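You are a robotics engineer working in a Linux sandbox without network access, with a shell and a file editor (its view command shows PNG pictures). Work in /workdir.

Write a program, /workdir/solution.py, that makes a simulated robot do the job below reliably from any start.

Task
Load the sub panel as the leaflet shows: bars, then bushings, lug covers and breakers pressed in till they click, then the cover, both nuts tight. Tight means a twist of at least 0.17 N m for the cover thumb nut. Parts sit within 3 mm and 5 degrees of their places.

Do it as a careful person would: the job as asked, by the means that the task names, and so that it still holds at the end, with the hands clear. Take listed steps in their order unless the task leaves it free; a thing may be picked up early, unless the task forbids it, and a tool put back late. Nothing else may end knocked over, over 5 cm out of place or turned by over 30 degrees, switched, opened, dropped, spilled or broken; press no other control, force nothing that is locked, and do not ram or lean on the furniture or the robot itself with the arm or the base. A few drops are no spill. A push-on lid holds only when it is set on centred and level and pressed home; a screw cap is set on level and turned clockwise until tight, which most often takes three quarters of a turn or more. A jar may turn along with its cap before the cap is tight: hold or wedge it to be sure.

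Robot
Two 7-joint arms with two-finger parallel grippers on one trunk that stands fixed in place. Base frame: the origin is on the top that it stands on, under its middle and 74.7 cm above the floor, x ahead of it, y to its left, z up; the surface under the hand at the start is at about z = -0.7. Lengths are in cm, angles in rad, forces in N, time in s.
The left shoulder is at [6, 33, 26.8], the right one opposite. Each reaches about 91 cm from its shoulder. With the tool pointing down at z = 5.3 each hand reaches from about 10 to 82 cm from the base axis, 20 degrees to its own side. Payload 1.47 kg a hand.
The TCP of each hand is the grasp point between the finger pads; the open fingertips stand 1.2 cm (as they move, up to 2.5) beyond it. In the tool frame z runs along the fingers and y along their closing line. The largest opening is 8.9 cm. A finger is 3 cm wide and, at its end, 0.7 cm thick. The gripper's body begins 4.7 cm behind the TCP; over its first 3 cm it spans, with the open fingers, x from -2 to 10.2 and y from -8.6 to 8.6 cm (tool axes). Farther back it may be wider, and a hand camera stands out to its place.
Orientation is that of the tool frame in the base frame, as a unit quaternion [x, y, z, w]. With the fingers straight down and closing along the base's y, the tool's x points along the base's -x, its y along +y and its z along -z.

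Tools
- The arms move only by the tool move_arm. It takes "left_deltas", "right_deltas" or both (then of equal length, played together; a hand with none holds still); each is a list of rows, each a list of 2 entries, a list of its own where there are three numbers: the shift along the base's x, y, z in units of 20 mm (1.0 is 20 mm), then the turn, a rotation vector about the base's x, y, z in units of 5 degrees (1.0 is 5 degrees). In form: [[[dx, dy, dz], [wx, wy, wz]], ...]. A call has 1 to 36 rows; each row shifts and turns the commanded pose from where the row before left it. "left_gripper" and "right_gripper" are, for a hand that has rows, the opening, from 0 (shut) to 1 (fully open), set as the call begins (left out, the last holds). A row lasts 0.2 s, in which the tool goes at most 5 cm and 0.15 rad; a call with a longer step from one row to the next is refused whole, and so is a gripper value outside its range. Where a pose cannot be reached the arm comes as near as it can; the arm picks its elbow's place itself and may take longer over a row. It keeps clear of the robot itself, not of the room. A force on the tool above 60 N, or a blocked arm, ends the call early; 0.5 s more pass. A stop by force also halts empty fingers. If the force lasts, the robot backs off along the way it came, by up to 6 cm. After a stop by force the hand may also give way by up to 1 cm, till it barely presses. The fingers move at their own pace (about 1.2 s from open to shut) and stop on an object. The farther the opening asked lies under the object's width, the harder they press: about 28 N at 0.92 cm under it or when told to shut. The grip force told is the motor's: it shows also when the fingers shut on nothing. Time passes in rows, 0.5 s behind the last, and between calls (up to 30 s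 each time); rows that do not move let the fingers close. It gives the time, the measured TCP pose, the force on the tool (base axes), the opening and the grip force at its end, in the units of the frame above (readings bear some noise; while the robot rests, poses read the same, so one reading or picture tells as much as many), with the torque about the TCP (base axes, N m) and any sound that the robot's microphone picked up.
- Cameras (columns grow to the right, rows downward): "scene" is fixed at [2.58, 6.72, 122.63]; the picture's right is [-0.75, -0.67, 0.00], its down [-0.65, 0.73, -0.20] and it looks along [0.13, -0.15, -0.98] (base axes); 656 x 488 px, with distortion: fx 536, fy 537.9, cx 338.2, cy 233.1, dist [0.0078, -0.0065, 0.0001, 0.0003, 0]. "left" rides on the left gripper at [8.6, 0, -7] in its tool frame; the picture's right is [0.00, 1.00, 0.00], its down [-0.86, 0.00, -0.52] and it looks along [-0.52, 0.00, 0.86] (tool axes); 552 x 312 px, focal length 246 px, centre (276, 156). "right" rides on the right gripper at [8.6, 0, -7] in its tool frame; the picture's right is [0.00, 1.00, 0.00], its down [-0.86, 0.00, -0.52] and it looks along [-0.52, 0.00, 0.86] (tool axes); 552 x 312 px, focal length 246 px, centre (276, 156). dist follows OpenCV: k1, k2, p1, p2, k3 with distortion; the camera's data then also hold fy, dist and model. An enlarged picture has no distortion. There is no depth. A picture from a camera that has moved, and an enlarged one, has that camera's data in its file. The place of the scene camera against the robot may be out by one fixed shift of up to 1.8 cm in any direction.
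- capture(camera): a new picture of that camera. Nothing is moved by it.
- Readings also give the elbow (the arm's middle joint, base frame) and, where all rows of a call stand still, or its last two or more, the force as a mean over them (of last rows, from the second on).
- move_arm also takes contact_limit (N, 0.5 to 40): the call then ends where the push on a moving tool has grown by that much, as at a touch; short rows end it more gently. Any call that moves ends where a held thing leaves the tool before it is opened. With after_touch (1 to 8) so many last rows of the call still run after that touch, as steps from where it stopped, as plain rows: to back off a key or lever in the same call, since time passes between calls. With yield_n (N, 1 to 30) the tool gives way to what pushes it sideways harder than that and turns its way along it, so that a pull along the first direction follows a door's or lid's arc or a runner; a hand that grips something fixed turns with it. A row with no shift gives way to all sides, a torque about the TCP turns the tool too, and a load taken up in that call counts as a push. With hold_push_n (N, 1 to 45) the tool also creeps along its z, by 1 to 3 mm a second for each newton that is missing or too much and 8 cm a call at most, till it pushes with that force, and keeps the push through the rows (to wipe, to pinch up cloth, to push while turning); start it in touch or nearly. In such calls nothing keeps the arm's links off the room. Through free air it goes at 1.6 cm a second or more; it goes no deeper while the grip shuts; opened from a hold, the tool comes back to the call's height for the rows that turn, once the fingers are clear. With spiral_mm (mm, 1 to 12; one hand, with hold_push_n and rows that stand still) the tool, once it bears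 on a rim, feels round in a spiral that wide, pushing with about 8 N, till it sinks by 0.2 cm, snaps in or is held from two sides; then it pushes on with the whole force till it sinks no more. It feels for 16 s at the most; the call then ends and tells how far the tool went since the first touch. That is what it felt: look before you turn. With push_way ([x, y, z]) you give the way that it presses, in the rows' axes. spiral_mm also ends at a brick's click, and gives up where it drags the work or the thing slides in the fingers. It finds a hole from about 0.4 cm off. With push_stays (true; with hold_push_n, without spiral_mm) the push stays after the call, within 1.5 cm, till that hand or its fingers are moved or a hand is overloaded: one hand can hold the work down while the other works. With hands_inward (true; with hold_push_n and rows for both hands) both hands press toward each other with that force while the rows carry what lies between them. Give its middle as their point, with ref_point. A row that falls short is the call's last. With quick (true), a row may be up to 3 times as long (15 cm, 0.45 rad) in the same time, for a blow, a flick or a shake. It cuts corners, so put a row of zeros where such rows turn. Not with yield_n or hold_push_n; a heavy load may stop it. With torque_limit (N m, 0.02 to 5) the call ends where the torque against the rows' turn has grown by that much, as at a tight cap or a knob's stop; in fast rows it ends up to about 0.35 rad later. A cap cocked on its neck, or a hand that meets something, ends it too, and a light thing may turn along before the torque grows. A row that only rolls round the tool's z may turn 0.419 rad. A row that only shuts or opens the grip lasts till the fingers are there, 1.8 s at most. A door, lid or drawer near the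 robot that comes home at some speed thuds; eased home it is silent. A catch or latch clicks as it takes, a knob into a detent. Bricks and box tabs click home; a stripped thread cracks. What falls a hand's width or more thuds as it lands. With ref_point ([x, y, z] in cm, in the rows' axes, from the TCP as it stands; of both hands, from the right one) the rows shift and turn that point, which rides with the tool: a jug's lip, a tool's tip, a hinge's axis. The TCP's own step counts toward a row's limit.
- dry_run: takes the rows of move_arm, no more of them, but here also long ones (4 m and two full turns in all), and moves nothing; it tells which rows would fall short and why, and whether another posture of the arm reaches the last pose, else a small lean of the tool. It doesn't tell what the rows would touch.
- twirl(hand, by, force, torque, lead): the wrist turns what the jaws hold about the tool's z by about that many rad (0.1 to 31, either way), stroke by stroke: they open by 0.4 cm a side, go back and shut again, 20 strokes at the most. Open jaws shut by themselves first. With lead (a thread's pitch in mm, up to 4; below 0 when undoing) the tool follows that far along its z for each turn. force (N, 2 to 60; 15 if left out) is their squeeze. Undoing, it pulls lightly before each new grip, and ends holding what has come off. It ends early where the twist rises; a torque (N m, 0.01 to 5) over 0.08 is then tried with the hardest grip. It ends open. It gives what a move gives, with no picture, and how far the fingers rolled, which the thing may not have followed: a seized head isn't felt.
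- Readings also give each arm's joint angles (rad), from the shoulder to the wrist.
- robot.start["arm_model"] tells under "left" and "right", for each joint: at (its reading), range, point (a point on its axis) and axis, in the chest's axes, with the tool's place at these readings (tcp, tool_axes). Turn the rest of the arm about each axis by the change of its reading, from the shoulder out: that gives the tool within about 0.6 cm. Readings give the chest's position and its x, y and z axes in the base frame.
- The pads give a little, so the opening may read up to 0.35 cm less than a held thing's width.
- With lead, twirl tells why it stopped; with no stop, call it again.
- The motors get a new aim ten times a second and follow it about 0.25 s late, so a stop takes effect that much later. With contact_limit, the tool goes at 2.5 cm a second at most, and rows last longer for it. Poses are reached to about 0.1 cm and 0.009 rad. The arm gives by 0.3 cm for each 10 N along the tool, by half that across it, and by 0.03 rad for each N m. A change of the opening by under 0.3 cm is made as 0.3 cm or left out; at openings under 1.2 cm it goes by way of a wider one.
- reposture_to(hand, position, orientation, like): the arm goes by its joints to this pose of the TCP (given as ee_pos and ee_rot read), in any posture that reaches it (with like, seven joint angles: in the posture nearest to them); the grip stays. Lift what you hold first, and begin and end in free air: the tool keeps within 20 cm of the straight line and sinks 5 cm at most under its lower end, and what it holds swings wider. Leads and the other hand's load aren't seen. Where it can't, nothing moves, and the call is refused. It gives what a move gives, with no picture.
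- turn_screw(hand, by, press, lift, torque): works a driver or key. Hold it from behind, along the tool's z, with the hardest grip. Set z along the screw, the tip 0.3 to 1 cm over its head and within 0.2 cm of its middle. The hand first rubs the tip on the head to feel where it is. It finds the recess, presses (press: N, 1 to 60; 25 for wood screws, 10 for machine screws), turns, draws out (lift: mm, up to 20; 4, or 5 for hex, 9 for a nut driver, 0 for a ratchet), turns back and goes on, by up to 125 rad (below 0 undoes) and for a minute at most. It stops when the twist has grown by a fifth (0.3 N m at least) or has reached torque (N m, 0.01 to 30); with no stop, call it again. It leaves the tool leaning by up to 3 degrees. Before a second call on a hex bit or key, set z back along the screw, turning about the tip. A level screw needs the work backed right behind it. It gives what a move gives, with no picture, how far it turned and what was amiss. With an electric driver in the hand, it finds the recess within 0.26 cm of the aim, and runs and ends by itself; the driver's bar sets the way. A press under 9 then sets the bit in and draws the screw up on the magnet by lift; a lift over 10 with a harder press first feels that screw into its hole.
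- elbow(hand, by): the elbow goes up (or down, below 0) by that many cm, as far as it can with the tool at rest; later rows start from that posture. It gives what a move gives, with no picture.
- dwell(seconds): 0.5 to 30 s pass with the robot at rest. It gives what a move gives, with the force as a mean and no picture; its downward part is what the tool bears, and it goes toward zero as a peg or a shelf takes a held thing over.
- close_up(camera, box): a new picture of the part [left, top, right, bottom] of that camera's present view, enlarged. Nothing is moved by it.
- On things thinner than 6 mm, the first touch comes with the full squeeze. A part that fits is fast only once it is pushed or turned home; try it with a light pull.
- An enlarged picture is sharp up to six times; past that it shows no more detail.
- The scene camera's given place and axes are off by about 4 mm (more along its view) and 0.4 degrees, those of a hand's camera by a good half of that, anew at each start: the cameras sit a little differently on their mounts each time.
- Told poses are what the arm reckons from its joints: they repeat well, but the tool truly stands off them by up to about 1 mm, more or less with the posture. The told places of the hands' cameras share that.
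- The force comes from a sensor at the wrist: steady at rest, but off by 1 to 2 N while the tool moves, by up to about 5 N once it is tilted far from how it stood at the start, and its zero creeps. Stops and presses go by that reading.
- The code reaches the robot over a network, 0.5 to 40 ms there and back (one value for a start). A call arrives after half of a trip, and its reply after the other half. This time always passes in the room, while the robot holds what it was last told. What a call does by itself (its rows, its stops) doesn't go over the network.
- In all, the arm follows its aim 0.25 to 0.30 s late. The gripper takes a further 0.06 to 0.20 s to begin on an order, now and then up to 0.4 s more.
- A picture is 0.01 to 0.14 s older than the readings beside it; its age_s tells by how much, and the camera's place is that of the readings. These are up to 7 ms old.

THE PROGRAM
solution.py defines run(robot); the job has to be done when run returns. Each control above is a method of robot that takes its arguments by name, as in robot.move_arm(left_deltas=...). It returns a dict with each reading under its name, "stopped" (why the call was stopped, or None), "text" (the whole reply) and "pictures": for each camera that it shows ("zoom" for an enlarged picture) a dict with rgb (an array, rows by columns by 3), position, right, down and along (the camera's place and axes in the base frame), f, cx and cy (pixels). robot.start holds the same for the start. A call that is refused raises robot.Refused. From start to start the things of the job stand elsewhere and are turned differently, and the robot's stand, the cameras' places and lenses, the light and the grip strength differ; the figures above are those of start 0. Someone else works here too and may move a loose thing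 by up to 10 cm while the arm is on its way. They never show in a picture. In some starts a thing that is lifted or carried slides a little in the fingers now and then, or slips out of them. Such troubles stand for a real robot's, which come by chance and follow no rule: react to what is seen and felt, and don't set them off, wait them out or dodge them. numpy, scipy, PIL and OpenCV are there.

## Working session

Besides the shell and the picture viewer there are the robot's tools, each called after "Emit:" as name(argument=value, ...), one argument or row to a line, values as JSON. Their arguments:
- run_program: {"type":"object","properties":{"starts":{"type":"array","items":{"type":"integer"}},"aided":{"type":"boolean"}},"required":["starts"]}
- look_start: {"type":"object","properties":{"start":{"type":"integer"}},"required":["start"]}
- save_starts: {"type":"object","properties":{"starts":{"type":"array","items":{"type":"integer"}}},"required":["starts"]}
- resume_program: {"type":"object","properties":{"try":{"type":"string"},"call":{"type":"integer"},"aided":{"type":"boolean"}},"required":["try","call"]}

Start 0 reads:
time: 0.0
left_ee_pos: [46.27, 1.31, 32.29]
left_ee_rot: [0.0, 1.0, 0.0, 0.0]
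left_wrist_force: [0.0, 0.0, 0.0]
left_wrist_torque: [0.0, 0.0, 0.0]
left_opening: 8.88
left_grip_force: 0.2
left_joint angles: [0.487, 0.117, 0.192, 1.632, -0.023, 1.396, -2.459]
left_elbow: [13.1, 28.11, 55.31]
right_ee_pos: [34.26, -31.09, 37.87]
right_ee_rot: [0.0, 1.0, 0.001, 0.0]
right_wrist_force: [0.0, 0.0, 0.0]
right_wrist_torque: [0.0, 0.0, 0.0]
right_opening: 8.88
right_grip_force: 0.0
right_joint angles: [1.058, -0.841, -0.557, 2.142, -0.412, 1.742, -2.553]
right_elbow: [-0.91, -50.81, 49.7]
chest position: [0.0, -0.0, 26.79]
chest axes: [[1.0, -0.0003, 0.0], [0.0003, 1.0, 0.0], [0.0, 0.0, 1.0]]
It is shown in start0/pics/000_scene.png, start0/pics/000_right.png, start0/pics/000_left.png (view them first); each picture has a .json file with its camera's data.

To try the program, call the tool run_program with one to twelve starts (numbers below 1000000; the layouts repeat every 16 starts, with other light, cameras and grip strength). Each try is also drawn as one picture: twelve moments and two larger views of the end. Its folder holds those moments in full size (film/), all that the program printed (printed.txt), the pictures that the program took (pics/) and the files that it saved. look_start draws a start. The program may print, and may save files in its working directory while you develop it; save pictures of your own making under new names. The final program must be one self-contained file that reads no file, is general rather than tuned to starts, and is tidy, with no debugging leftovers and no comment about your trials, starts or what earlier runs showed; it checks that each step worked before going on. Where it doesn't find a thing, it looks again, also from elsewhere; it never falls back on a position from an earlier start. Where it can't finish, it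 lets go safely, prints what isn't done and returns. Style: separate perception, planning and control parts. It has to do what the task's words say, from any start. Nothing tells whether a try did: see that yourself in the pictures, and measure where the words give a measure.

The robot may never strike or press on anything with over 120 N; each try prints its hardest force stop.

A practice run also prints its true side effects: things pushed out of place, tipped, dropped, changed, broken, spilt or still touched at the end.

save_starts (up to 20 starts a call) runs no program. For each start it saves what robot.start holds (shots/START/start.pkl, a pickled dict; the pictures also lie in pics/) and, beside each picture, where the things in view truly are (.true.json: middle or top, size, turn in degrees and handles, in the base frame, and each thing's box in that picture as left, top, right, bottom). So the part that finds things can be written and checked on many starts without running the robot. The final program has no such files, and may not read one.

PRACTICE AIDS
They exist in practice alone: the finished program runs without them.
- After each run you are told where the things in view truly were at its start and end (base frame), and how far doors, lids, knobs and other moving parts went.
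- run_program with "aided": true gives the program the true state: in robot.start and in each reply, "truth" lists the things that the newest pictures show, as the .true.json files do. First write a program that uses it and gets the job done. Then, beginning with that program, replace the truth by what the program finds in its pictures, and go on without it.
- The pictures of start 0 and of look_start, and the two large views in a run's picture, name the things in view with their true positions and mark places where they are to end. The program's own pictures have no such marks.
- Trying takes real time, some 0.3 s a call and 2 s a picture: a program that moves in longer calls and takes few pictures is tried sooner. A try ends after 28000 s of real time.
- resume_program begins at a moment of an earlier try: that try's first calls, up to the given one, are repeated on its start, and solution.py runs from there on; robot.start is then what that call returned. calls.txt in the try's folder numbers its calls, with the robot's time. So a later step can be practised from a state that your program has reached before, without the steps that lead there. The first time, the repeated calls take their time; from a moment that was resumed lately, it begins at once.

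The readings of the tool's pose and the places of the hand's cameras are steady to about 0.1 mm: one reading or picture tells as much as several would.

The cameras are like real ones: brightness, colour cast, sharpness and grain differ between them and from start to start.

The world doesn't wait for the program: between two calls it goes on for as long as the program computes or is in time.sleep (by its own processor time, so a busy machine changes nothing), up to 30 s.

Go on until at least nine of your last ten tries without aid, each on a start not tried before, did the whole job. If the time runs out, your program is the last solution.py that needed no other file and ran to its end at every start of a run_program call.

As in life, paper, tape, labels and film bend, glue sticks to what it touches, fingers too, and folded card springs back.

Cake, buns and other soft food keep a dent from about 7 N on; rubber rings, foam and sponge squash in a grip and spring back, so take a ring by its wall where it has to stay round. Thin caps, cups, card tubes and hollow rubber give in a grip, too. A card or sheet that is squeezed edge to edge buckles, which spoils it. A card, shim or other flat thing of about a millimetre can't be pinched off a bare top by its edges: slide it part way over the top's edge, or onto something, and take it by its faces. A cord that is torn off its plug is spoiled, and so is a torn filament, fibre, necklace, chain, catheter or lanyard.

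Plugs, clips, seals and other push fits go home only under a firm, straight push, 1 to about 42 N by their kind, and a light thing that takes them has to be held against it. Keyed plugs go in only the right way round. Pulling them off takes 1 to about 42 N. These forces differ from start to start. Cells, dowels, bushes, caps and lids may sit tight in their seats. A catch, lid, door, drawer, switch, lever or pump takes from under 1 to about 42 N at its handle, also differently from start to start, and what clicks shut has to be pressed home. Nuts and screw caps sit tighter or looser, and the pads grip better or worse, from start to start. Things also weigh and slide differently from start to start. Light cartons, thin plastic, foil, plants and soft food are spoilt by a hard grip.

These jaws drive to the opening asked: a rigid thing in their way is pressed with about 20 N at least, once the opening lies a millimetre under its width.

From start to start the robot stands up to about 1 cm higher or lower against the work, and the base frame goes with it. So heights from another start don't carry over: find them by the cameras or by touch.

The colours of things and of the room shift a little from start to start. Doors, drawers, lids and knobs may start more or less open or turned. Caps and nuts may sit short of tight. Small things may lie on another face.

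```bash
cd /workdir; ls -laR . | head -50; cat start0/pics/*.json; nproc; free -g; python3 -c "import cv2, scipy, numpy; print(cv2.__version__, scipy.__version__, numpy.__version__)"
```

```text
.:
total 16
drwxr-xr-x  4 agent agent 4096 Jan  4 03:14 .
drwxr-xr-x 22 root  root  4096 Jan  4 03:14 ..
drwxr-xr-x  2 agent agent 4096 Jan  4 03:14 pics
drwxr-xr-x  3 agent agent 4096 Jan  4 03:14 start0

./pics:
total 8
drwxr-xr-x 2 agent agent 4096 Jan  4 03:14 .
drwxr-xr-x 4 agent agent 4096 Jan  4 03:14 ..

./start0:
total 12
drwxr-xr-x 3 agent agent 4096 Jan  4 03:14 .
drwxr-xr-x 4 agent agent 4096 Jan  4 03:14 ..
drwxr-xr-x 2 agent agent 4096 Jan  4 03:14 pics

./start0/pics:
total 968
drwxr-xr-x 2 agent agent   4096 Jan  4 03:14 .
drwxr-xr-x 3 agent agent   4096 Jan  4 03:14 ..
-rw-r--r-- 1 agent agent    187 Jan  1  1970 000_left.json
-rw-r--r-- 1 agent agent 218595 Jan  1  1970 000_left.png
-rw-r--r-- 1 agent agent    193 Jan  1  1970 000_right.json
-rw-r--r-- 1 agent agent 287279 Jan  1  1970 000_right.png
-rw-r--r-- 1 agent agent    272 Jan  1  1970 000_scene.json
-rw-r--r-- 1 agent agent 458408 Jan  1  1970 000_scene.png
{"position": [37.78, 1.33, 39.35], "right": [0.0016, 1.0, 0.001], "down": [0.8555, -0.0019, 0.5178], "along": [0.5178, -0.0, -0.8555], "f": 246.5, "cx": 276.0, "cy": 156.0, "age_s": 0.03}{"position": [25.58, -31.05, 44.78], "right": [0.0005, 1.0, 0.0024], "down": [0.8549, -0.0017, 0.5188], "along": [0.5188, 0.0018, -0.8549], "f": 246.5, "cx": 276.0, "cy": 156.0, "age_s": 0.048}{"position": [2.58, 6.72, 122.63], "right": [-0.7467, -0.6651, 0.0], "down": [-0.6517, 0.7317, -0.1996], "along": [0.1327, -0.149, -0.9799], "f": 536.0, "cx": 338.2, "cy": 233.1, "fy": 537.9, "dist": [0.0078, -0.0065, 0.0001, 0.0003, 0], "model": "radial", "age_s": 0.044}2
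               total        used        free      shared  buff/cache   available
Mem:               3           0           3           0           0           3
Swap:              0           0           0
4.12.0 1.16.1 2.3.5
```

View /workdir/start0/pics/000_scene.png

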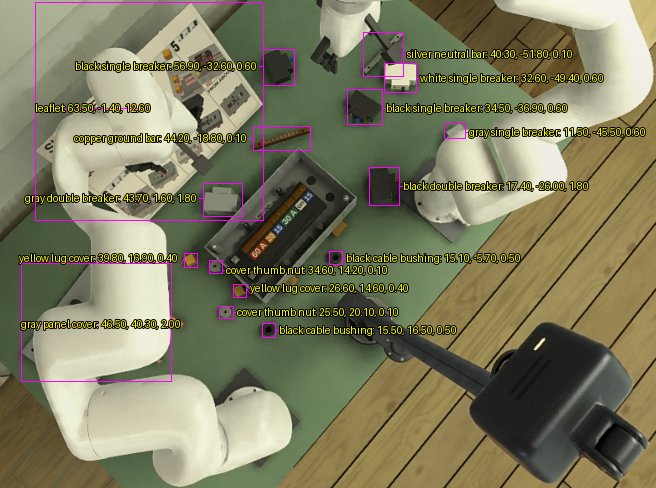

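View /workdir/start0/pics/000_left.png

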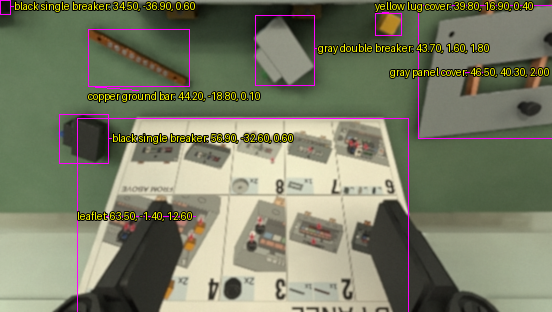

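View /workdir/start0/pics/000_right.png

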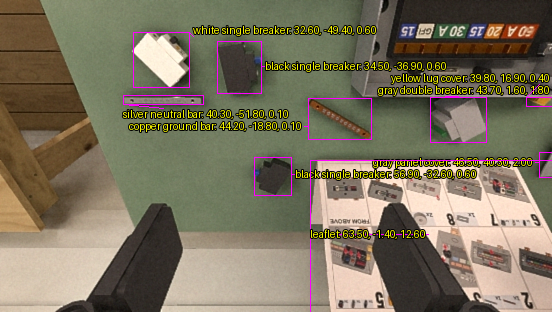

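Emit:
save_starts(
  starts=[0,1,2,3,4,5,6,7,8,9,10,11,12,13,14,15],
)

```text
shots/0: start.pkl, pics/000_scene.true.json, pics/000_right.true.json, pics/000_left.true.json
shots/1: start.pkl, pics/000_scene.true.json, pics/000_right.true.json, pics/000_left.true.json
shots/2: start.pkl, pics/000_scene.true.json, pics/000_right.true.json, pics/000_left.true.json
shots/3: start.pkl, pics/000_scene.true.json, pics/000_right.true.json, pics/000_left.true.json
shots/4: start.pkl, pics/000_scene.true.json, pics/000_right.true.json, pics/000_left.true.json
shots/5: start.pkl, pics/000_scene.true.json, pics/000_right.true.json, pics/000_left.true.json
shots/6: start.pkl, pics/000_scene.true.json, pics/000_right.true.json, pics/000_left.true.json
shots/7: start.pkl, pics/000_scene.true.json, pics/000_right.true.json, pics/000_left.true.json
shots/8: start.pkl, pics/000_scene.true.json, pics/000_right.true.json, pics/000_left.true.json
shots/9: start.pkl, pics/000_scene.true.json, pics/000_right.true.json, pics/000_left.true.json
shots/10: start.pkl, pics/000_scene.true.json, pics/000_right.true.json, pics/000_left.true.json
shots/11: start.pkl, pics/000_scene.true.json, pics/000_right.true.json, pics/000_left.true.json
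shots/12: start.pkl, pics/000_scene.true.json, pics/000_right.true.json, pics/000_left.true.json
shots/13: start.pkl, pics/000_scene.true.json, pics/000_right.true.json, pics/000_left.true.json
shots/14: start.pkl, pics/000_scene.true.json, pics/000_right.true.json, pics/000_left.true.json
shots/15: start.pkl, pics/000_scene.true.json, pics/000_right.true.json, pics/000_left.true.json
```

```bash
cd /workdir; ls shots/0 shots/0/pics; cat shots/0/pics/000_scene.true.json; python3 -c "
import pickle
d=pickle.load(open('shots/0/start.pkl','rb'))
for k,v in d.items():
    if k!='pictures': print(k, v)
for k,v in d['pictures'].items(): print(k, {a:(b if a!='rgb' else b.shape) for a,b in v.items()})
"
```

```text
shots/0:
pics
start.pkl

shots/0/pics:
000_left.json
000_left.png
000_left.true.json
000_right.json
000_right.png
000_right.true.json
000_scene.json
000_scene.png
000_scene.true.json
{"time_s": 0.0, "things": [{"name": "silver neutral bar", "centre": [40.3, -51.8, 0.1], "size": [14.0, 1.1, 1.6], "yaw": -90.0, "tilt": 0, "foot_top_z": [-0.7, 0.9], "box": [363, 32, 403, 76]}, {"name": "copper ground bar", "centre": [44.2, -18.8, 0.1], "size": [14.0, 1.1, 1.6], "yaw": -120.0, "tilt": 0, "foot_top_z": [-0.7, 0.9], "box": [253, 126, 310, 150]}, {"name": "gray panel cover", "centre": [46.5, 40.3, 2.0], "size": [31.0, 18.0, 2.6], "yaw": 97.0, "tilt": 0, "foot_top_z": [0.7, 3.3], "box": [21, 263, 171, 381]}, {"name": "black double breaker", "centre": [17.4, -26.0, 1.8], "size": [5.0, 7.6, 6.6], "yaw": -105.0, "tilt": 90, "foot_top_z": [-0.7, 4.3], "box": [369, 167, 399, 205]}, {"name": "gray single breaker", "centre": [11.5, -45.5, 0.6], "size": [2.5, 7.6, 6.6], "yaw": 102.0, "tilt": 90, "foot_top_z": [-0.7, 1.8], "box": [444, 123, 465, 138]}, {"name": "black single breaker",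 "centre": [34.5, -36.9, 0.6], "size": [2.5, 7.6, 6.6], "yaw": 126.0, "tilt": 90, "foot_top_z": [-0.7, 1.8], "box": [347, 89, 382, 124]}, {"name": "gray double breaker", "centre": [43.7, 1.6, 1.8], "size": [5.0, 7.6, 6.6], "yaw": -25.0, "tilt": 90, "foot_top_z": [-0.7, 4.3], "box": [203, 183, 242, 216]}, {"name": "white single breaker", "centre": [32.6, -49.4, 0.6], "size": [2.5, 7.6, 6.6], "yaw": 158.0, "tilt": 90, "foot_top_z": [-0.7, 1.8], "box": [384, 63, 416, 92]}, {"name": "black single breaker", "centre": [56.9, -32.6, 0.6], "size": [2.5, 7.6, 6.6], "yaw": -87.0, "tilt": 90, "foot_top_z": [-0.7, 1.8], "box": [263, 49, 294, 85]}, {"name": "black cable bushing", "centre": [15.5, 16.5, 0.5], "size": [2.9, 2.9, 2.3], "yaw": -164.0, "tilt": 0, "foot_top_z": [-0.7, 1.6], "box": [262, 323, 275, 337]}, {"name": "yellow lug cover", "centre": [26.6, 14.6, 0.4], "size": [2.1, 2.1, 2.1], "yaw": -109.0, "tilt": 0, "foot_top_z": [-0.7, 1.4], "box": [233, 284, 246, 297]}, {"name": "cover thumb nut", "centre": [34.6, 14.2, 0.1], "size": [2.7, 2.7, 1.5], "yaw": -70.0, "tilt": 0, "foot_top_z": [-0.7, 0.8], "box": [209, 260, 222, 273]}, {"name": "black cable bushing", "centre": [15.1, -5.7, 0.5], "size": [2.9, 2.9, 2.3], "yaw": -180.0, "tilt": 0, "foot_top_z": [-0.7, 1.6], "box": [329, 251, 342, 264]}, {"name": "yellow lug cover", "centre": [39.8, 16.9, 0.4], "size": [2.1, 2.1, 2.1], "yaw": 157.0, "tilt": 0, "foot_top_z": [-0.7, 1.4], "box": [184, 253, 197, 267]}, {"name": "cover thumb nut", "centre": [25.5, 20.1, 0.1], "size": [2.7, 2.7, 1.5], "yaw": -80.0, "tilt": 0, "foot_top_z": [-0.7, 0.8], "box": [219, 306, 233, 318]}, {"name": "leaflet", "centre": [63.5, -1.4, 12.6], "size": [42.0, 19.3, 26.5], "yaw": -90.0, "tilt": 0, "foot_top_z": [-0.7, 25.9], "box": [35, 2, 263, 220]}]}stopped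 None
text time: 0.0
left_ee_pos: [46.27, 1.31, 32.29]
left_ee_rot: [0.0, 1.0, 0.0, 0.0]
left_wrist_force: [0.0, 0.0, 0.0]
left_wrist_torque: [0.0, 0.0, 0.0]
left_opening: 8.88
left_grip_force: 0.2
left_joint angles: [0.487, 0.117, 0.192, 1.632, -0.023, 1.396, -2.459]
left_elbow: [13.1, 28.11, 55.31]
right_ee_pos: [34.26, -31.09, 37.87]
right_ee_rot: [0.0, 1.0, 0.001, 0.0]
right_wrist_force: [0.0, 0.0, 0.0]
right_wrist_torque: [0.0, 0.0, 0.0]
right_opening: 8.88
right_grip_force: 0.0
right_joint angles: [1.058, -0.841, -0.557, 2.142, -0.412, 1.742, -2.553]
right_elbow: [-0.91, -50.81, 49.7]
chest position: [0.0, -0.0, 26.79]
chest axes: [[1.0, -0.0003, 0.0], [0.0003, 1.0, 0.0], [0.0, 0.0, 1.0]]
time 0.0
left_ee_pos [46.27, 1.31, 32.29]
left_ee_rot [0.0, 1.0, 0.0, 0.0]
left_wrist_force [0.0, 0.0, 0.0]
left_wrist_torque [0.0, 0.0, 0.0]
left_opening 8.88
left_grip_force 0.2
left_joint angles [0.487, 0.117, 0.192, 1.632, -0.023, 1.396, -2.459]
left_elbow [13.1, 28.11, 55.31]
right_ee_pos [34.26, -31.09, 37.87]
right_ee_rot [0.0, 1.0, 0.001, 0.0]
right_wrist_force [0.0, 0.0, 0.0]
right_wrist_torque [0.0, 0.0, 0.0]
right_opening 8.88
right_grip_force 0.0
right_joint angles [1.058, -0.841, -0.557, 2.142, -0.412, 1.742, -2.553]
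right_elbow [-0.91, -50.81, 49.7]
chest position [0.0, -0.0, 26.79]
chest axes [[1.0, -0.0003, 0.0], [0.0003, 1.0, 0.0], [0.0, 0.0, 1.0]]
arm_model {'left': {'at': [0.48747, 0.11641, 0.19286, 1.63153, -0.02217, 1.39644, -2.45899], 'range': [[-3.05433, 3.05433], [-2.02458, 2.05949], [-3.05433, 3.05433], [-0.05236, 3.15905], [-3.05433, 3.05433], [-1.65806, 3.10669], [-3.05433, 3.05433]], 'point': [[6.0, 33.0, 0.0], [6.0, 33.0, 0.0], [9.01, 31.41, 29.11], [13.06, 28.12, 28.51], [40.37, 6.12, 30.18], [40.37, 6.12, 30.18], [46.26, 1.32, 20.48]], 'axis': [[0.0, 0.0, -1.0], [0.4684, 0.8835, 0.0], [-0.1026, 0.0544, -0.9932], [0.6279, 0.778, -0.0222], [-0.7639, 0.6215, 0.174], [0.631, 0.7758, -0.0004], [0.0006, 0.0, 1.0]], 'slides': [False, False, False, False, False, False, False], 'tcp': [46.26, 1.32, 5.5], 'tool_axes': [[-1.0, 0.0004, 0.0006], [0.0004, 1.0, 0.0], [-0.0006, 0.0, -1.0]]}, 'right': {'at': [1.05697, -0.84073, -0.55746, 2.14152, -0.4112, 1.74254, -2.55429], 'range': [[-3.05433, 3.05433], [-2.02458, 2.05949], [-3.05433, 3.05433], [-0.05236, 3.15905], [-3.05433, 3.05433], [-1.65806, 3.10669], [-3.05433, 3.05433]], 'point': [[6.0, -33.0, 0.0], [6.0, -33.0, 0.0], [-4.73, -52.02, 19.54], [-0.85, -50.79, 22.86], [27.92, -35.33, 35.75], [27.92, -35.33, 35.75], [34.25, -31.1, 26.05]], 'axis': [[0.0, 0.0, 1.0], [-0.8709, 0.4914, 0.0], [-0.3662, -0.649, 0.6669], [-0.5657, 0.7243, 0.3942], [0.8196, 0.5466, 0.1719], [-0.5549, 0.8319, 0.0005], [0.0006, 0.001, -1.0]], 'slides': [False, False, False, False, False, False, False], 'tcp': [34.26, -31.09, 11.07], 'tool_axes': [[-1.0, -0.001, -0.0006], [-0.001, 1.0, 0.001], [0.0006, 0.001, -1.0]]}}
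scene {'position': array([  2.58,   6.72, 122.63]), 'right': array([-0.7467, -0.6651,  0.    ]), 'down': array([-0.6517,  0.7317, -0.1996]), 'along': array([ 0.1327, -0.149 , -0.9799]), 'f': 536.0, 'cx': 338.2, 'cy': 233.1, 'fy': 537.9, 'dist': array([ 0.0078, -0.0065,  0.0001,  0.0003,  0.    ]), 'model': 'radial', 'age_s': 0.044, 'rgb': (488, 656, 3)}
right {'position': array([ 25.58, -31.05,  44.78]), 'right': array([5.0e-04, 1.0e+00, 2.4e-03]), 'down': array([ 0.8549, -0.0017,  0.5188]), 'along': array([ 0.5188,  0.0018, -0.8549]), 'f': 246.5, 'cx': 276.0, 'cy': 156.0, 'age_s': 0.048, 'rgb': (312, 552, 3)}
left {'position': array([37.78,  1.33, 39.35]), 'right': array([0.0016, 1.    , 0.001 ]), 'down': array([ 0.8555, -0.0019,  0.5178]), 'along': array([ 0.5178, -0.    , -0.8555]), 'f': 246.5, 'cx': 276.0, 'cy': 156.0, 'age_s': 0.03, 'rgb': (312, 552, 3)}
```

```bash
cd /workdir; python3 -c "
import json
for s in range(16):
    seen={}
    print('--',s)
    for c in ['scene','left','right']:
        d=json.load(open(f'shots/{s}/pics/000_{c}.true.json'))
        for t in d['things']:
            seen[(t['name'],tuple(t['centre']))]=t
    print('; '.join(f\"{t['name'].replace('breaker','').replace('cable ','').replace('cover thumb ','').replace('yellow ','')} {t['centre'][0]},{t['centre'][1]},{t['centre'][2]} y{t['yaw']:.0f}\"+(f' t{t[\"tilt\"]}' if t['tilt'] not in (0,90) else '')+('' if (t['tilt']==90)==('breaker' in t['name']) else ' ODD') for k,t in sorted(seen.items())))
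"
python3 -c "
from PIL import Image
W=Image.new('RGB',(656*3,488*2))
for i,s in enumerate(range(0,6)):
    W.paste(Image.open(f'/workdir/shots/{s}/pics/000_scene.png'),((i%3)*656,(i//3)*488))
W.save('/tmp/m1.png')
"
```

```text
-- 0
black bushing 15.1,-5.7,0.5 y-180; black bushing 15.5,16.5,0.5 y-164; black double  17.4,-26.0,1.8 y-105; black single  34.5,-36.9,0.6 y126; black single  56.9,-32.6,0.6 y-87; copper ground bar 44.2,-18.8,0.1 y-120; nut 25.5,20.1,0.1 y-80; nut 34.6,14.2,0.1 y-70; gray double  43.7,1.6,1.8 y-25; gray panel cover 46.5,40.3,2.0 y97; gray single  11.5,-45.5,0.6 y102; leaflet 63.5,-1.4,12.6 y-90; silver neutral bar 40.3,-51.8,0.1 y-90; white single  32.6,-49.4,0.6 y158; lug cover 26.6,14.6,0.4 y-109; lug cover 39.8,16.9,0.4 y157
-- 1
black bushing 29.5,14.9,0.9 y-60; black bushing 36.4,13.8,0.9 y15; black double  23.4,-36.0,2.3 y97; black single  16.4,-49.5,1.0 y128; black single  38.2,-51.9,1.0 y85; copper ground bar 41.8,-19.8,0.6 y-65; nut 24.2,17.3,0.5 y-101; nut 46.4,11.4,0.5 y-20; gray double  41.3,-6.4,2.3 y-146; gray panel cover 38.6,32.6,2.4 y-14 t6; gray single  1.2,-16.0,1.0 y-129; leaflet 63.2,-11.3,13.0 y-96; silver neutral bar 59.6,-41.2,0.6 y49; white single  39.6,-32.7,1.0 y99; lug cover 10.3,2.8,0.8 y9; lug cover 18.4,-3.3,0.8 y69
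-- 2
black bushing 41.8,6.1,0.6 y-128; black double  32.3,-23.5,1.9 y-50; black single  19.4,-30.7,0.7 y-153; black single  49.3,-19.5,0.7 y97; copper ground bar 47.2,-0.1,0.2 y-93; nut 18.3,26.7,0.2 y108; gray double  44.3,23.3,1.9 y-5; gray panel cover 44.9,56.2,2.1 y-17; gray single  29.6,-8.7,0.7 y-44; leaflet 64.8,19.4,12.7 y-87; silver neutral bar 57.1,-22.1,0.2 y-88; white single  12.5,-9.1,0.7 y-81; lug cover 12.5,24.4,0.5 y66; lug cover 45.1,34.1,0.5 y21
-- 3
black bushing 39.4,47.0,0.2 y-124; black double  29.7,3.5,1.5 y-84; black single  13.0,-10.5,0.3 y-80; black single  34.3,-7.2,0.3 y-79; copper ground bar 42.1,5.7,-0.2 y-74; nut 51.1,31.0,-0.2 y40; nut 51.7,21.9,-0.2 y165; gray double  41.8,21.2,1.5 y-76; gray panel cover 33.4,72.7,1.5 y166 t5; gray single  25.7,-19.0,0.3 y-107; leaflet 65.2,26.7,12.3 y-92; panel cover rest 33.8,64.5,-0.3 y98 t180; silver neutral bar 57.2,-1.6,-0.2 y45; white single  16.7,4.8,0.3 y119; lug cover 13.3,20.9,0.1 y72; lug cover 50.4,36.7,0.1 y158
-- 4
black bushing 43.6,16.6,0.6 y-4; black bushing 54.2,5.1,0.6 y-23; black double  15.0,6.6,1.9 y-15; black single  41.1,-27.1,0.7 y-128; black single  47.8,-12.5,0.7 y44; copper ground bar 53.5,-38.9,0.2 y-28; nut 47.2,34.2,0.2 y-25; gray double  57.8,-27.8,1.9 y-46; gray panel cover 31.2,44.5,2.1 y99; gray single  12.5,-4.8,0.7 y9; leaflet 68.2,-0.2,12.7 y-90; silver neutral bar 33.1,-47.7,0.2 y152; white single  28.8,-29.9,0.7 y-28; lug cover 48.2,2.8,0.5 y-122; lug cover 49.3,24.2,0.5 y-166
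-- 5
black bushing 38.4,31.4,0.3 y-89; black bushing 43.4,17.3,0.3 y-51; black double  34.4,-8.5,1.6 y-26; black single  18.8,-6.2,0.4 y21; copper ground bar 55.8,-14.8,-0.1 y165; nut 15.5,29.2,-0.1 y-15; nut 42.5,25.0,-0.1 y-24; gray double  23.3,-17.9,1.6 y-142; gray panel cover 48.1,57.6,1.8 y11 t6; gray single  6.3,-10.6,0.4 y-147; leaflet 66.4,16.5,12.4 y-90; panel cover rest 43.4,52.7,-0.2 y-98; silver neutral bar 36.3,-20.5,-0.1 y9; white single  51.7,-26.1,0.4 y105; lug cover 10.5,15.0,0.2 y12; lug cover 50.3,29.5,0.2 y146
-- 6
black bushing 10.1,13.0,0.7 y87; black bushing 22.6,9.2,0.7 y74; black double  24.5,-37.1,2.1 y-66; black single  11.4,-44.7,0.8 y110; black single  43.8,-28.9,0.8 y-56; copper ground bar 42.9,-45.6,0.4 y-57; nut 43.9,-9.0,0.3 y-20; nut 44.5,-0.8,0.3 y119; gray double  30.9,-47.3,2.1 y111; gray panel cover 44.5,22.3,2.3 y175; leaflet 64.8,-16.9,12.8 y-93; panel cover rest 40.4,22.2,0.3 y-100; silver neutral bar 45.2,-60.0,0.4 y129; white single  23.0,-61.5,0.8 y-69; lug cover 29.0,5.7,0.6 y-92; lug cover 42.2,7.4,0.6 y168
-- 7
black bushing 36.1,20.2,0.7 y-66; black double  19.9,-18.6,2.0 y23; black single  37.1,-22.2,0.8 y-11; black single  40.1,-41.1,0.8 y-166; copper ground bar 60.3,-33.2,0.3 y-95; nut 41.3,13.1,0.3 y-13; nut 51.2,15.6,0.3 y113; gray double  14.8,-6.9,2.0 y-72; gray panel cover 39.0,40.6,2.2 y-136; gray single  49.3,-19.0,0.8 y-123; leaflet 66.8,2.1,12.8 y-81; panel cover rest 41.7,37.7,0.2 y-63; silver neutral bar 31.4,-47.3,0.3 y118; white single  51.8,-38.1,0.8 y71; lug cover 46.7,-7.2,0.6 y152
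-- 8
black bushing 12.5,-22.3,0.5 y90; black bushing 17.2,-4.5,0.5 y-115; black double  37.9,-46.8,1.8 y17; black single  34.4,-60.3,0.5 y-67; black single  42.3,-34.9,2.6 y166 ODD; copper ground bar 44.1,-62.8,0.1 y78; nut 41.3,-8.9,0.1 y75; nut 44.5,-14.6,0.1 y-121; gray double  10.9,-71.6,1.8 y-145; gray panel cover 19.6,13.4,1.9 y177 t5; gray single  23.7,-61.2,0.5 y31; leaflet 61.4,-24.2,12.6 y-97; silver neutral bar 56.9,-59.2,0.1 y120; white single  21.8,-49.8,0.5 y-51; lug cover 36.8,-5.2,0.4 y49; lug cover 38.8,-18.1,0.4 y6
-- 9
black bushing 12.1,17.3,0.9 y-99; black bushing 37.6,16.3,0.9 y159; black double  46.1,-17.6,2.3 y68; black single  13.7,3.8,1.0 y48; black single  61.9,-18.2,1.0 y-142; copper ground bar 47.9,2.8,0.6 y105; nut 42.2,1.2,0.5 y83; nut 43.1,33.2,0.5 y-24; gray double  16.1,-8.6,2.3 y-3; gray panel cover 36.8,55.9,2.2 y-132 t4; gray single  17.2,-22.5,1.0 y-62; leaflet 61.4,14.9,13.0 y-80; silver neutral bar 32.8,-4.8,0.6 y40; white single  28.8,-27.9,1.0 y-98; lug cover 41.6,22.2,0.8 y-4; lug cover 42.8,15.7,0.8 y-113
-- 10
black bushing 8.9,12.6,0.4 y-150; black bushing 45.1,16.9,0.4 y164; black double  34.2,-21.2,1.8 y-168; black single  21.9,-30.1,2.6 y-107 ODD; black single  40.4,-44.9,0.5 y-133; copper ground bar 1.1,-19.8,0.1 y55; nut 43.5,7.6,0.0 y63; nut 46.1,2.3,0.0 y-176; gray panel cover 40.0,34.4,2.0 y-4; gray single  16.0,-6.9,0.5 y-11; leaflet 66.0,1.4,12.6 y-93; panel cover rest 44.8,31.7,0.0 y-107; silver neutral bar 47.2,-25.0,0.1 y-34; white single  52.1,-38.6,0.5 y139; lug cover 15.6,1.2,0.3 y139; lug cover 36.5,18.4,0.3 y-85
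-- 11
black bushing 12.9,-5.5,0.8 y-179; black bushing 39.9,-0.1,0.8 y123; black double  12.6,-23.1,2.1 y13; black single  25.2,-48.1,0.9 y-55; black single  38.7,-63.7,0.9 y104; copper ground bar 22.8,-39.3,0.4 y160; nut 40.9,-5.9,0.4 y-119; nut 57.5,6.0,0.4 y70; gray double  41.3,-32.9,2.1 y-119; gray panel cover 26.1,16.2,2.3 y174; gray single  37.7,-46.7,0.9 y27; leaflet 64.0,-23.5,12.9 y-94; panel cover rest 28.6,17.3,0.3 y-87; silver neutral bar 46.4,-56.4,0.4 y10; lug cover 47.3,-2.3,0.7 y103; lug cover 49.3,-18.1,0.7 y-58
-- 12
black bushing 15.2,7.0,0.5 y-119; black bushing 50.8,-3.3,0.5 y69; black double  19.4,-32.3,1.8 y-117; black single  11.4,-44.3,0.6 y-87; black single  36.2,-29.5,0.6 y14; copper ground bar 48.6,-38.8,0.1 y92; nut 47.4,8.3,0.1 y81; gray double  14.2,-1.9,1.8 y-28; gray panel cover 47.7,37.4,1.7 y-5 t5; gray single  9.1,-12.6,0.6 y87; leaflet 64.8,-15.5,12.6 y-97; silver neutral bar 30.8,-56.8,0.1 y-28; white single  45.4,-11.8,0.6 y-56; lug cover 20.2,20.0,0.4 y102; lug cover 45.1,-1.2,0.4 y-62
-- 13
black double  55.5,-54.2,1.6 y-135; black single  10.4,-60.1,0.4 y164; black single  22.9,-62.4,0.4 y-124; copper ground bar 46.6,-48.1,-0.1 y-83; nut 45.9,-7.7,-0.1 y56; nut 48.2,-23.3,-0.1 y-81; gray double  26.7,-45.5,1.6 y106; gray panel cover 36.5,15.6,1.8 y-99; gray single  7.4,-48.7,0.4 y-41; panel cover rest 42.4,10.5,-0.2 y-94; silver neutral bar 43.9,-63.7,-0.1 y20; white single  37.7,-53.8,0.4 y-162; lug cover 39.7,-40.7,0.2 y42; lug cover 50.3,2.0,0.2 y-22
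-- 14
black bushing 17.5,20.4,0.4 y66; black bushing 42.6,24.0,0.4 y-120; black double  21.6,-22.4,1.8 y41; black single  43.5,-23.3,0.5 y36; black single  46.0,0.0,0.5 y77; copper ground bar 56.0,-17.6,0.1 y-131; nut 28.9,35.4,0.0 y-36; nut 49.6,11.2,0.0 y-51; gray double  37.9,-9.9,1.8 y113; gray panel cover 26.6,56.2,1.8 y20 t4; gray single  35.0,-31.3,0.5 y-42; leaflet 64.1,12.3,12.5 y-97; silver neutral bar 22.7,-8.9,0.1 y-30; white single  9.2,14.2,0.5 y-161; lug cover 37.9,29.7,0.3 y128; lug cover 45.7,16.6,0.3 y132
-- 15
black bushing 36.5,44.6,0.7 y91; black bushing 37.0,29.6,0.7 y143; black double  2.4,12.6,2.1 y73; black single  42.1,16.0,0.8 y43; copper ground bar 41.1,-4.8,0.4 y113; nut 18.2,42.9,0.3 y-165; nut 35.3,35.6,0.3 y-149; gray double  29.3,-3.3,2.1 y106; gray panel cover 20.2,65.7,2.0 y-7 t4; leaflet 60.1,23.0,12.8 y-81; panel cover rest 27.1,58.6,0.3 y-67; silver neutral bar 52.9,-9.3,0.4 y155; white single  42.9,-21.7,0.8 y-171; lug cover 41.9,36.1,0.6 y-128; lug cover 42.3,41.9,0.6 y-1
```

View /tmp/m1.png

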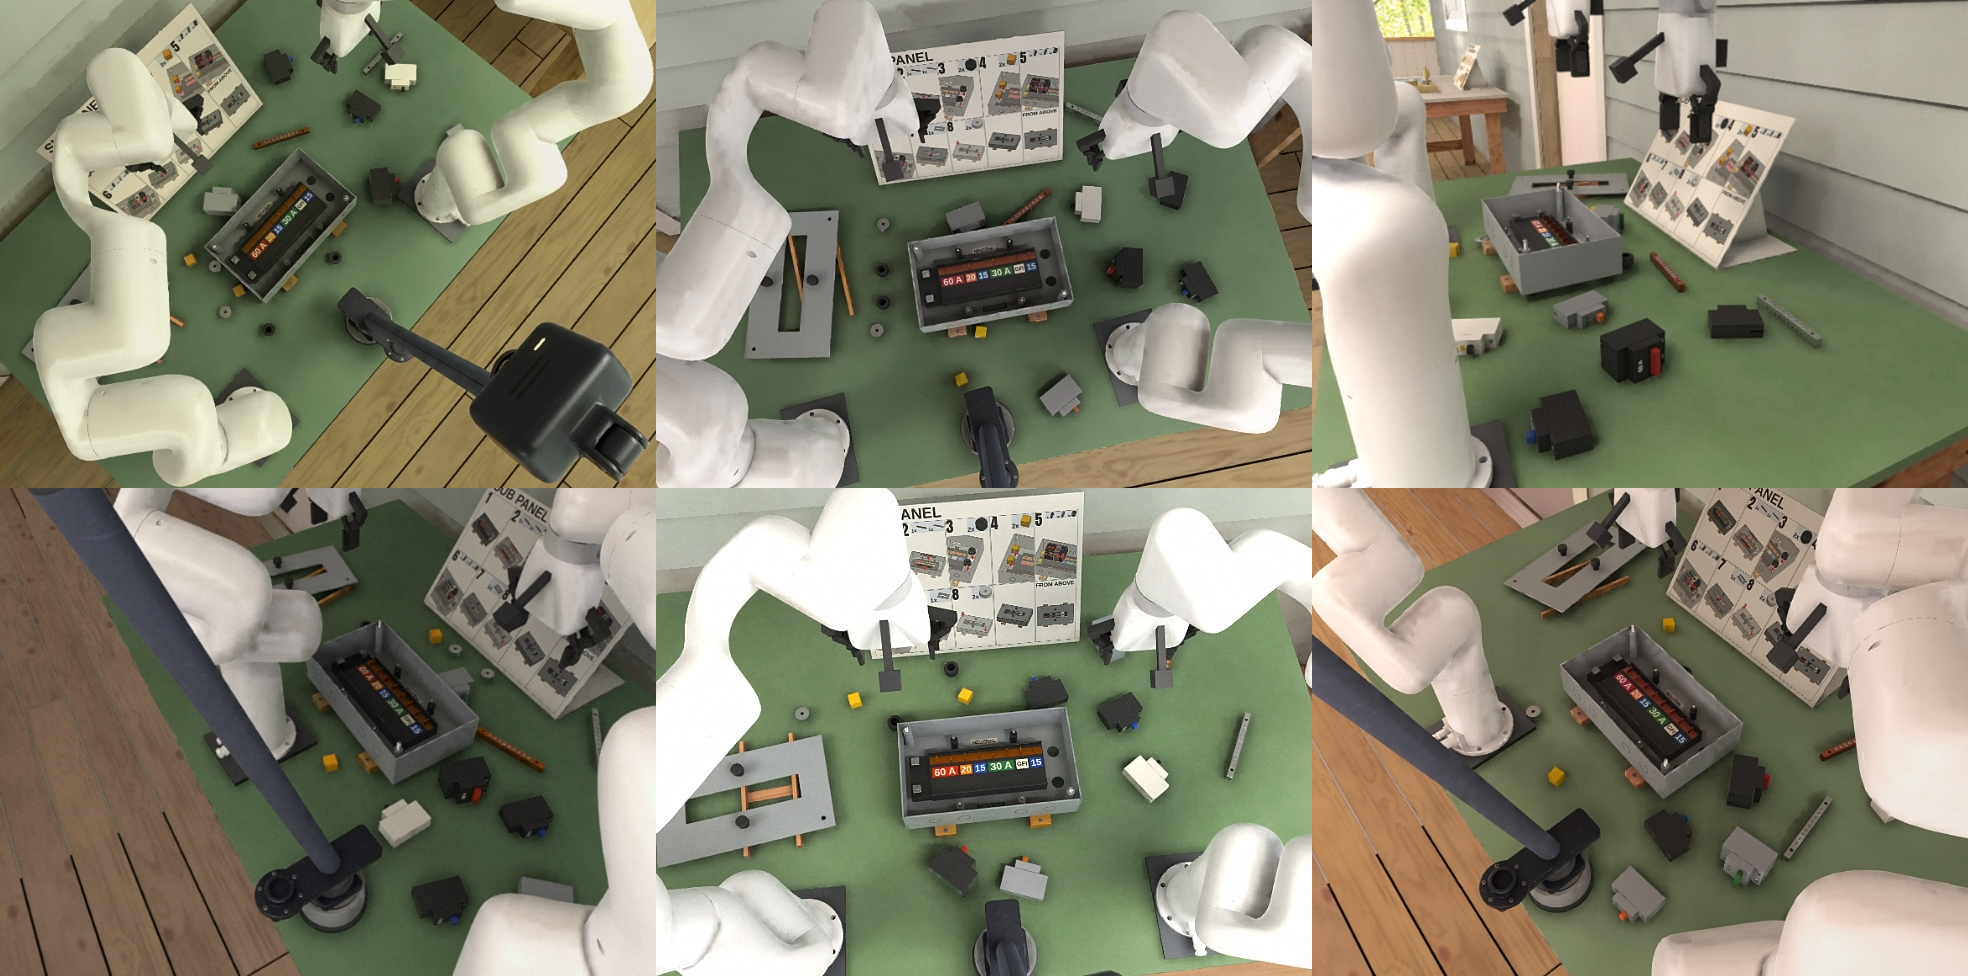

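```bash
cd /workdir; python3 -c "
from PIL import Image
W=Image.new('RGB',(656*3,488*2))
for i,s in enumerate(range(6,12)):
    W.paste(Image.open(f'/workdir/shots/{s}/pics/000_scene.png'),((i%3)*656,(i//3)*488))
W.save('/tmp/m1.png')
W=Image.new('RGB',(656*2,488*2))
for i,s in enumerate(range(12,16)):
    W.paste(Image.open(f'/workdir/shots/{s}/pics/000_scene.png'),((i%2)*656,(i//2)*488))
W.save('/tmp/m2.png')
import pickle
for s in range(16):
    d=pickle.load(open(f'shots/{s}/start.pkl','rb'))
    p=d['pictures']['scene']
    print(s,p['position'],p['f'],p['rgb'].shape,d['pictures']['left']['rgb'].shape,d['pictures']['left']['f'],d['left_ee_pos'],d['right_ee_pos'],d['left_ee_rot'],d['arm_model']['left']['point'][0],d['chest position'])
"
```

```text
0 [  2.58   6.72 122.63] 536.0 (488, 656, 3) (312, 552, 3) 246.5 [46.27, 1.31, 32.29] [34.26, -31.09, 37.87] [0.0, 1.0, 0.0, 0.0] [6.0, 33.0, 0.0] [0.0, -0.0, 26.79]
1 [  3.85  -2.8  115.14] 548.0 (488, 656, 3) (312, 552, 3) 246.5 [46.18, 3.15, 38.03] [34.39, -30.97, 38.94] [-0.001, 1.0, -0.001, -0.002] [6.0, 33.0, 0.0] [-0.0, -0.02, 26.8]
2 [ 11.01 -76.45  42.  ] 523.0 (488, 656, 3) (312, 552, 3) 246.5 [36.02, 15.34, 34.5] [45.29, -9.66, 27.85] [0.0, 1.0, 0.0, 0.0] [6.0, 33.0, 0.0] [0.01, 0.0, 26.81]
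3 [-19.51 -31.85  84.35] 592.5 (488, 656, 3) (312, 552, 3) 246.5 [29.14, 43.22, 29.85] [38.95, 4.21, 29.03] [-0.001, 1.0, 0.0, 0.0] [6.0, 33.0, 0.0] [-0.01, 0.02, 26.81]
4 [-10.63   2.56 117.8 ] 672.9 (488, 656, 3) (312, 552, 3) 246.5 [37.34, 11.77, 38.6] [39.64, -23.89, 28.51] [0.0, 1.0, 0.0, 0.0] [6.0, 33.0, 0.0] [0.03, -0.01, 26.79]
5 [-13.2  -37.47  92.3 ] 615.6 (488, 656, 3) (312, 552, 3) 246.5 [39.37, 24.29, 27.71] [37.18, -12.35, 33.33] [0.0, 1.0, 0.0, 0.0] [6.0, 33.0, 0.0] [0.01, -0.01, 26.81]
6 [  2.3  -53.83 113.15] 551.9 (488, 656, 3) (312, 552, 3) 246.5 [38.52, -6.92, 31.26] [6.85, -73.07, 36.2] [0.0, 1.0, 0.0, 0.0] [6.0, 33.0, 0.0] [0.01, -0.0, 26.8]
7 [ 13.48 -86.1   71.91] 531.5 (488, 656, 3) (312, 552, 3) 246.5 [38.19, 8.65, 30.41] [38.53, -25.59, 34.21] [0.0, 1.0, 0.0, 0.0] [6.0, 33.0, 0.0] [-0.01, -0.01, 26.81]
8 [  4.53  -1.85 114.35] 367.3 (488, 656, 3) (312, 552, 3) 246.5 [46.3, -0.04, 28.62] [18.68, -70.95, 38.51] [-0.001, 1.0, 0.0, 0.0] [6.0, 33.0, 0.0] [-0.01, -0.0, 26.79]
9 [-11.21  15.47 117.97] 672.9 (488, 656, 3) (312, 552, 3) 246.5 [44.0, 22.53, 31.95] [42.83, -17.31, 30.03] [-0.001, 1.0, 0.0, 0.0] [6.0, 33.0, 0.0] [0.0, -0.0, 26.8]
10 [-8.95 -0.65 77.02] 323.1 (488, 656, 3) (312, 552, 3) 246.5 [38.82, 5.58, 31.42] [44.69, -45.92, 32.73] [0.0, 1.0, 0.001, -0.001] [6.0, 33.0, 0.0] [0.0, 0.0, 26.79]
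11 [-25.98  36.13  80.03] 672.9 (488, 656, 3) (312, 552, 3) 246.5 [38.7, -5.84, 33.13] [43.43, -33.07, 33.16] [0.0, 1.0, 0.0, 0.0] [6.0, 33.0, 0.0] [-0.0, -0.01, 26.79]
12 [  1.09 -34.85 116.41] 524.1 (488, 656, 3) (312, 552, 3) 246.5 [45.45, -8.66, 29.43] [39.06, -42.81, 33.48] [0.0, 1.0, 0.0, 0.0] [6.0, 33.0, 0.0] [-0.01, 0.0, 26.79]
13 [  -2.36 -132.3    88.94] 672.9 (488, 656, 3) (312, 552, 3) 246.5 [31.62, -5.19, 38.4] [6.84, -73.04, 27.99] [0.0, 1.0, 0.0, 0.0] [6.0, 33.0, 0.0] [-0.03, -0.0, 26.8]
14 [ -8.91   7.82 115.17] 672.9 (488, 656, 3) (312, 552, 3) 246.5 [42.01, 19.31, 34.71] [38.09, -8.89, 29.06] [-0.002, 1.0, 0.001, -0.001] [6.0, 33.0, 0.0] [-0.0, 0.0, 26.79]
15 [-13.31 102.51  75.32] 473.1 (488, 656, 3) (312, 552, 3) 246.5 [40.03, 53.43, 38.08] [38.92, 4.2, 28.24] [0.0, 1.0, 0.0, 0.0] [6.0, 33.0, 0.0] [-0.01, -0.0, 26.83]
```

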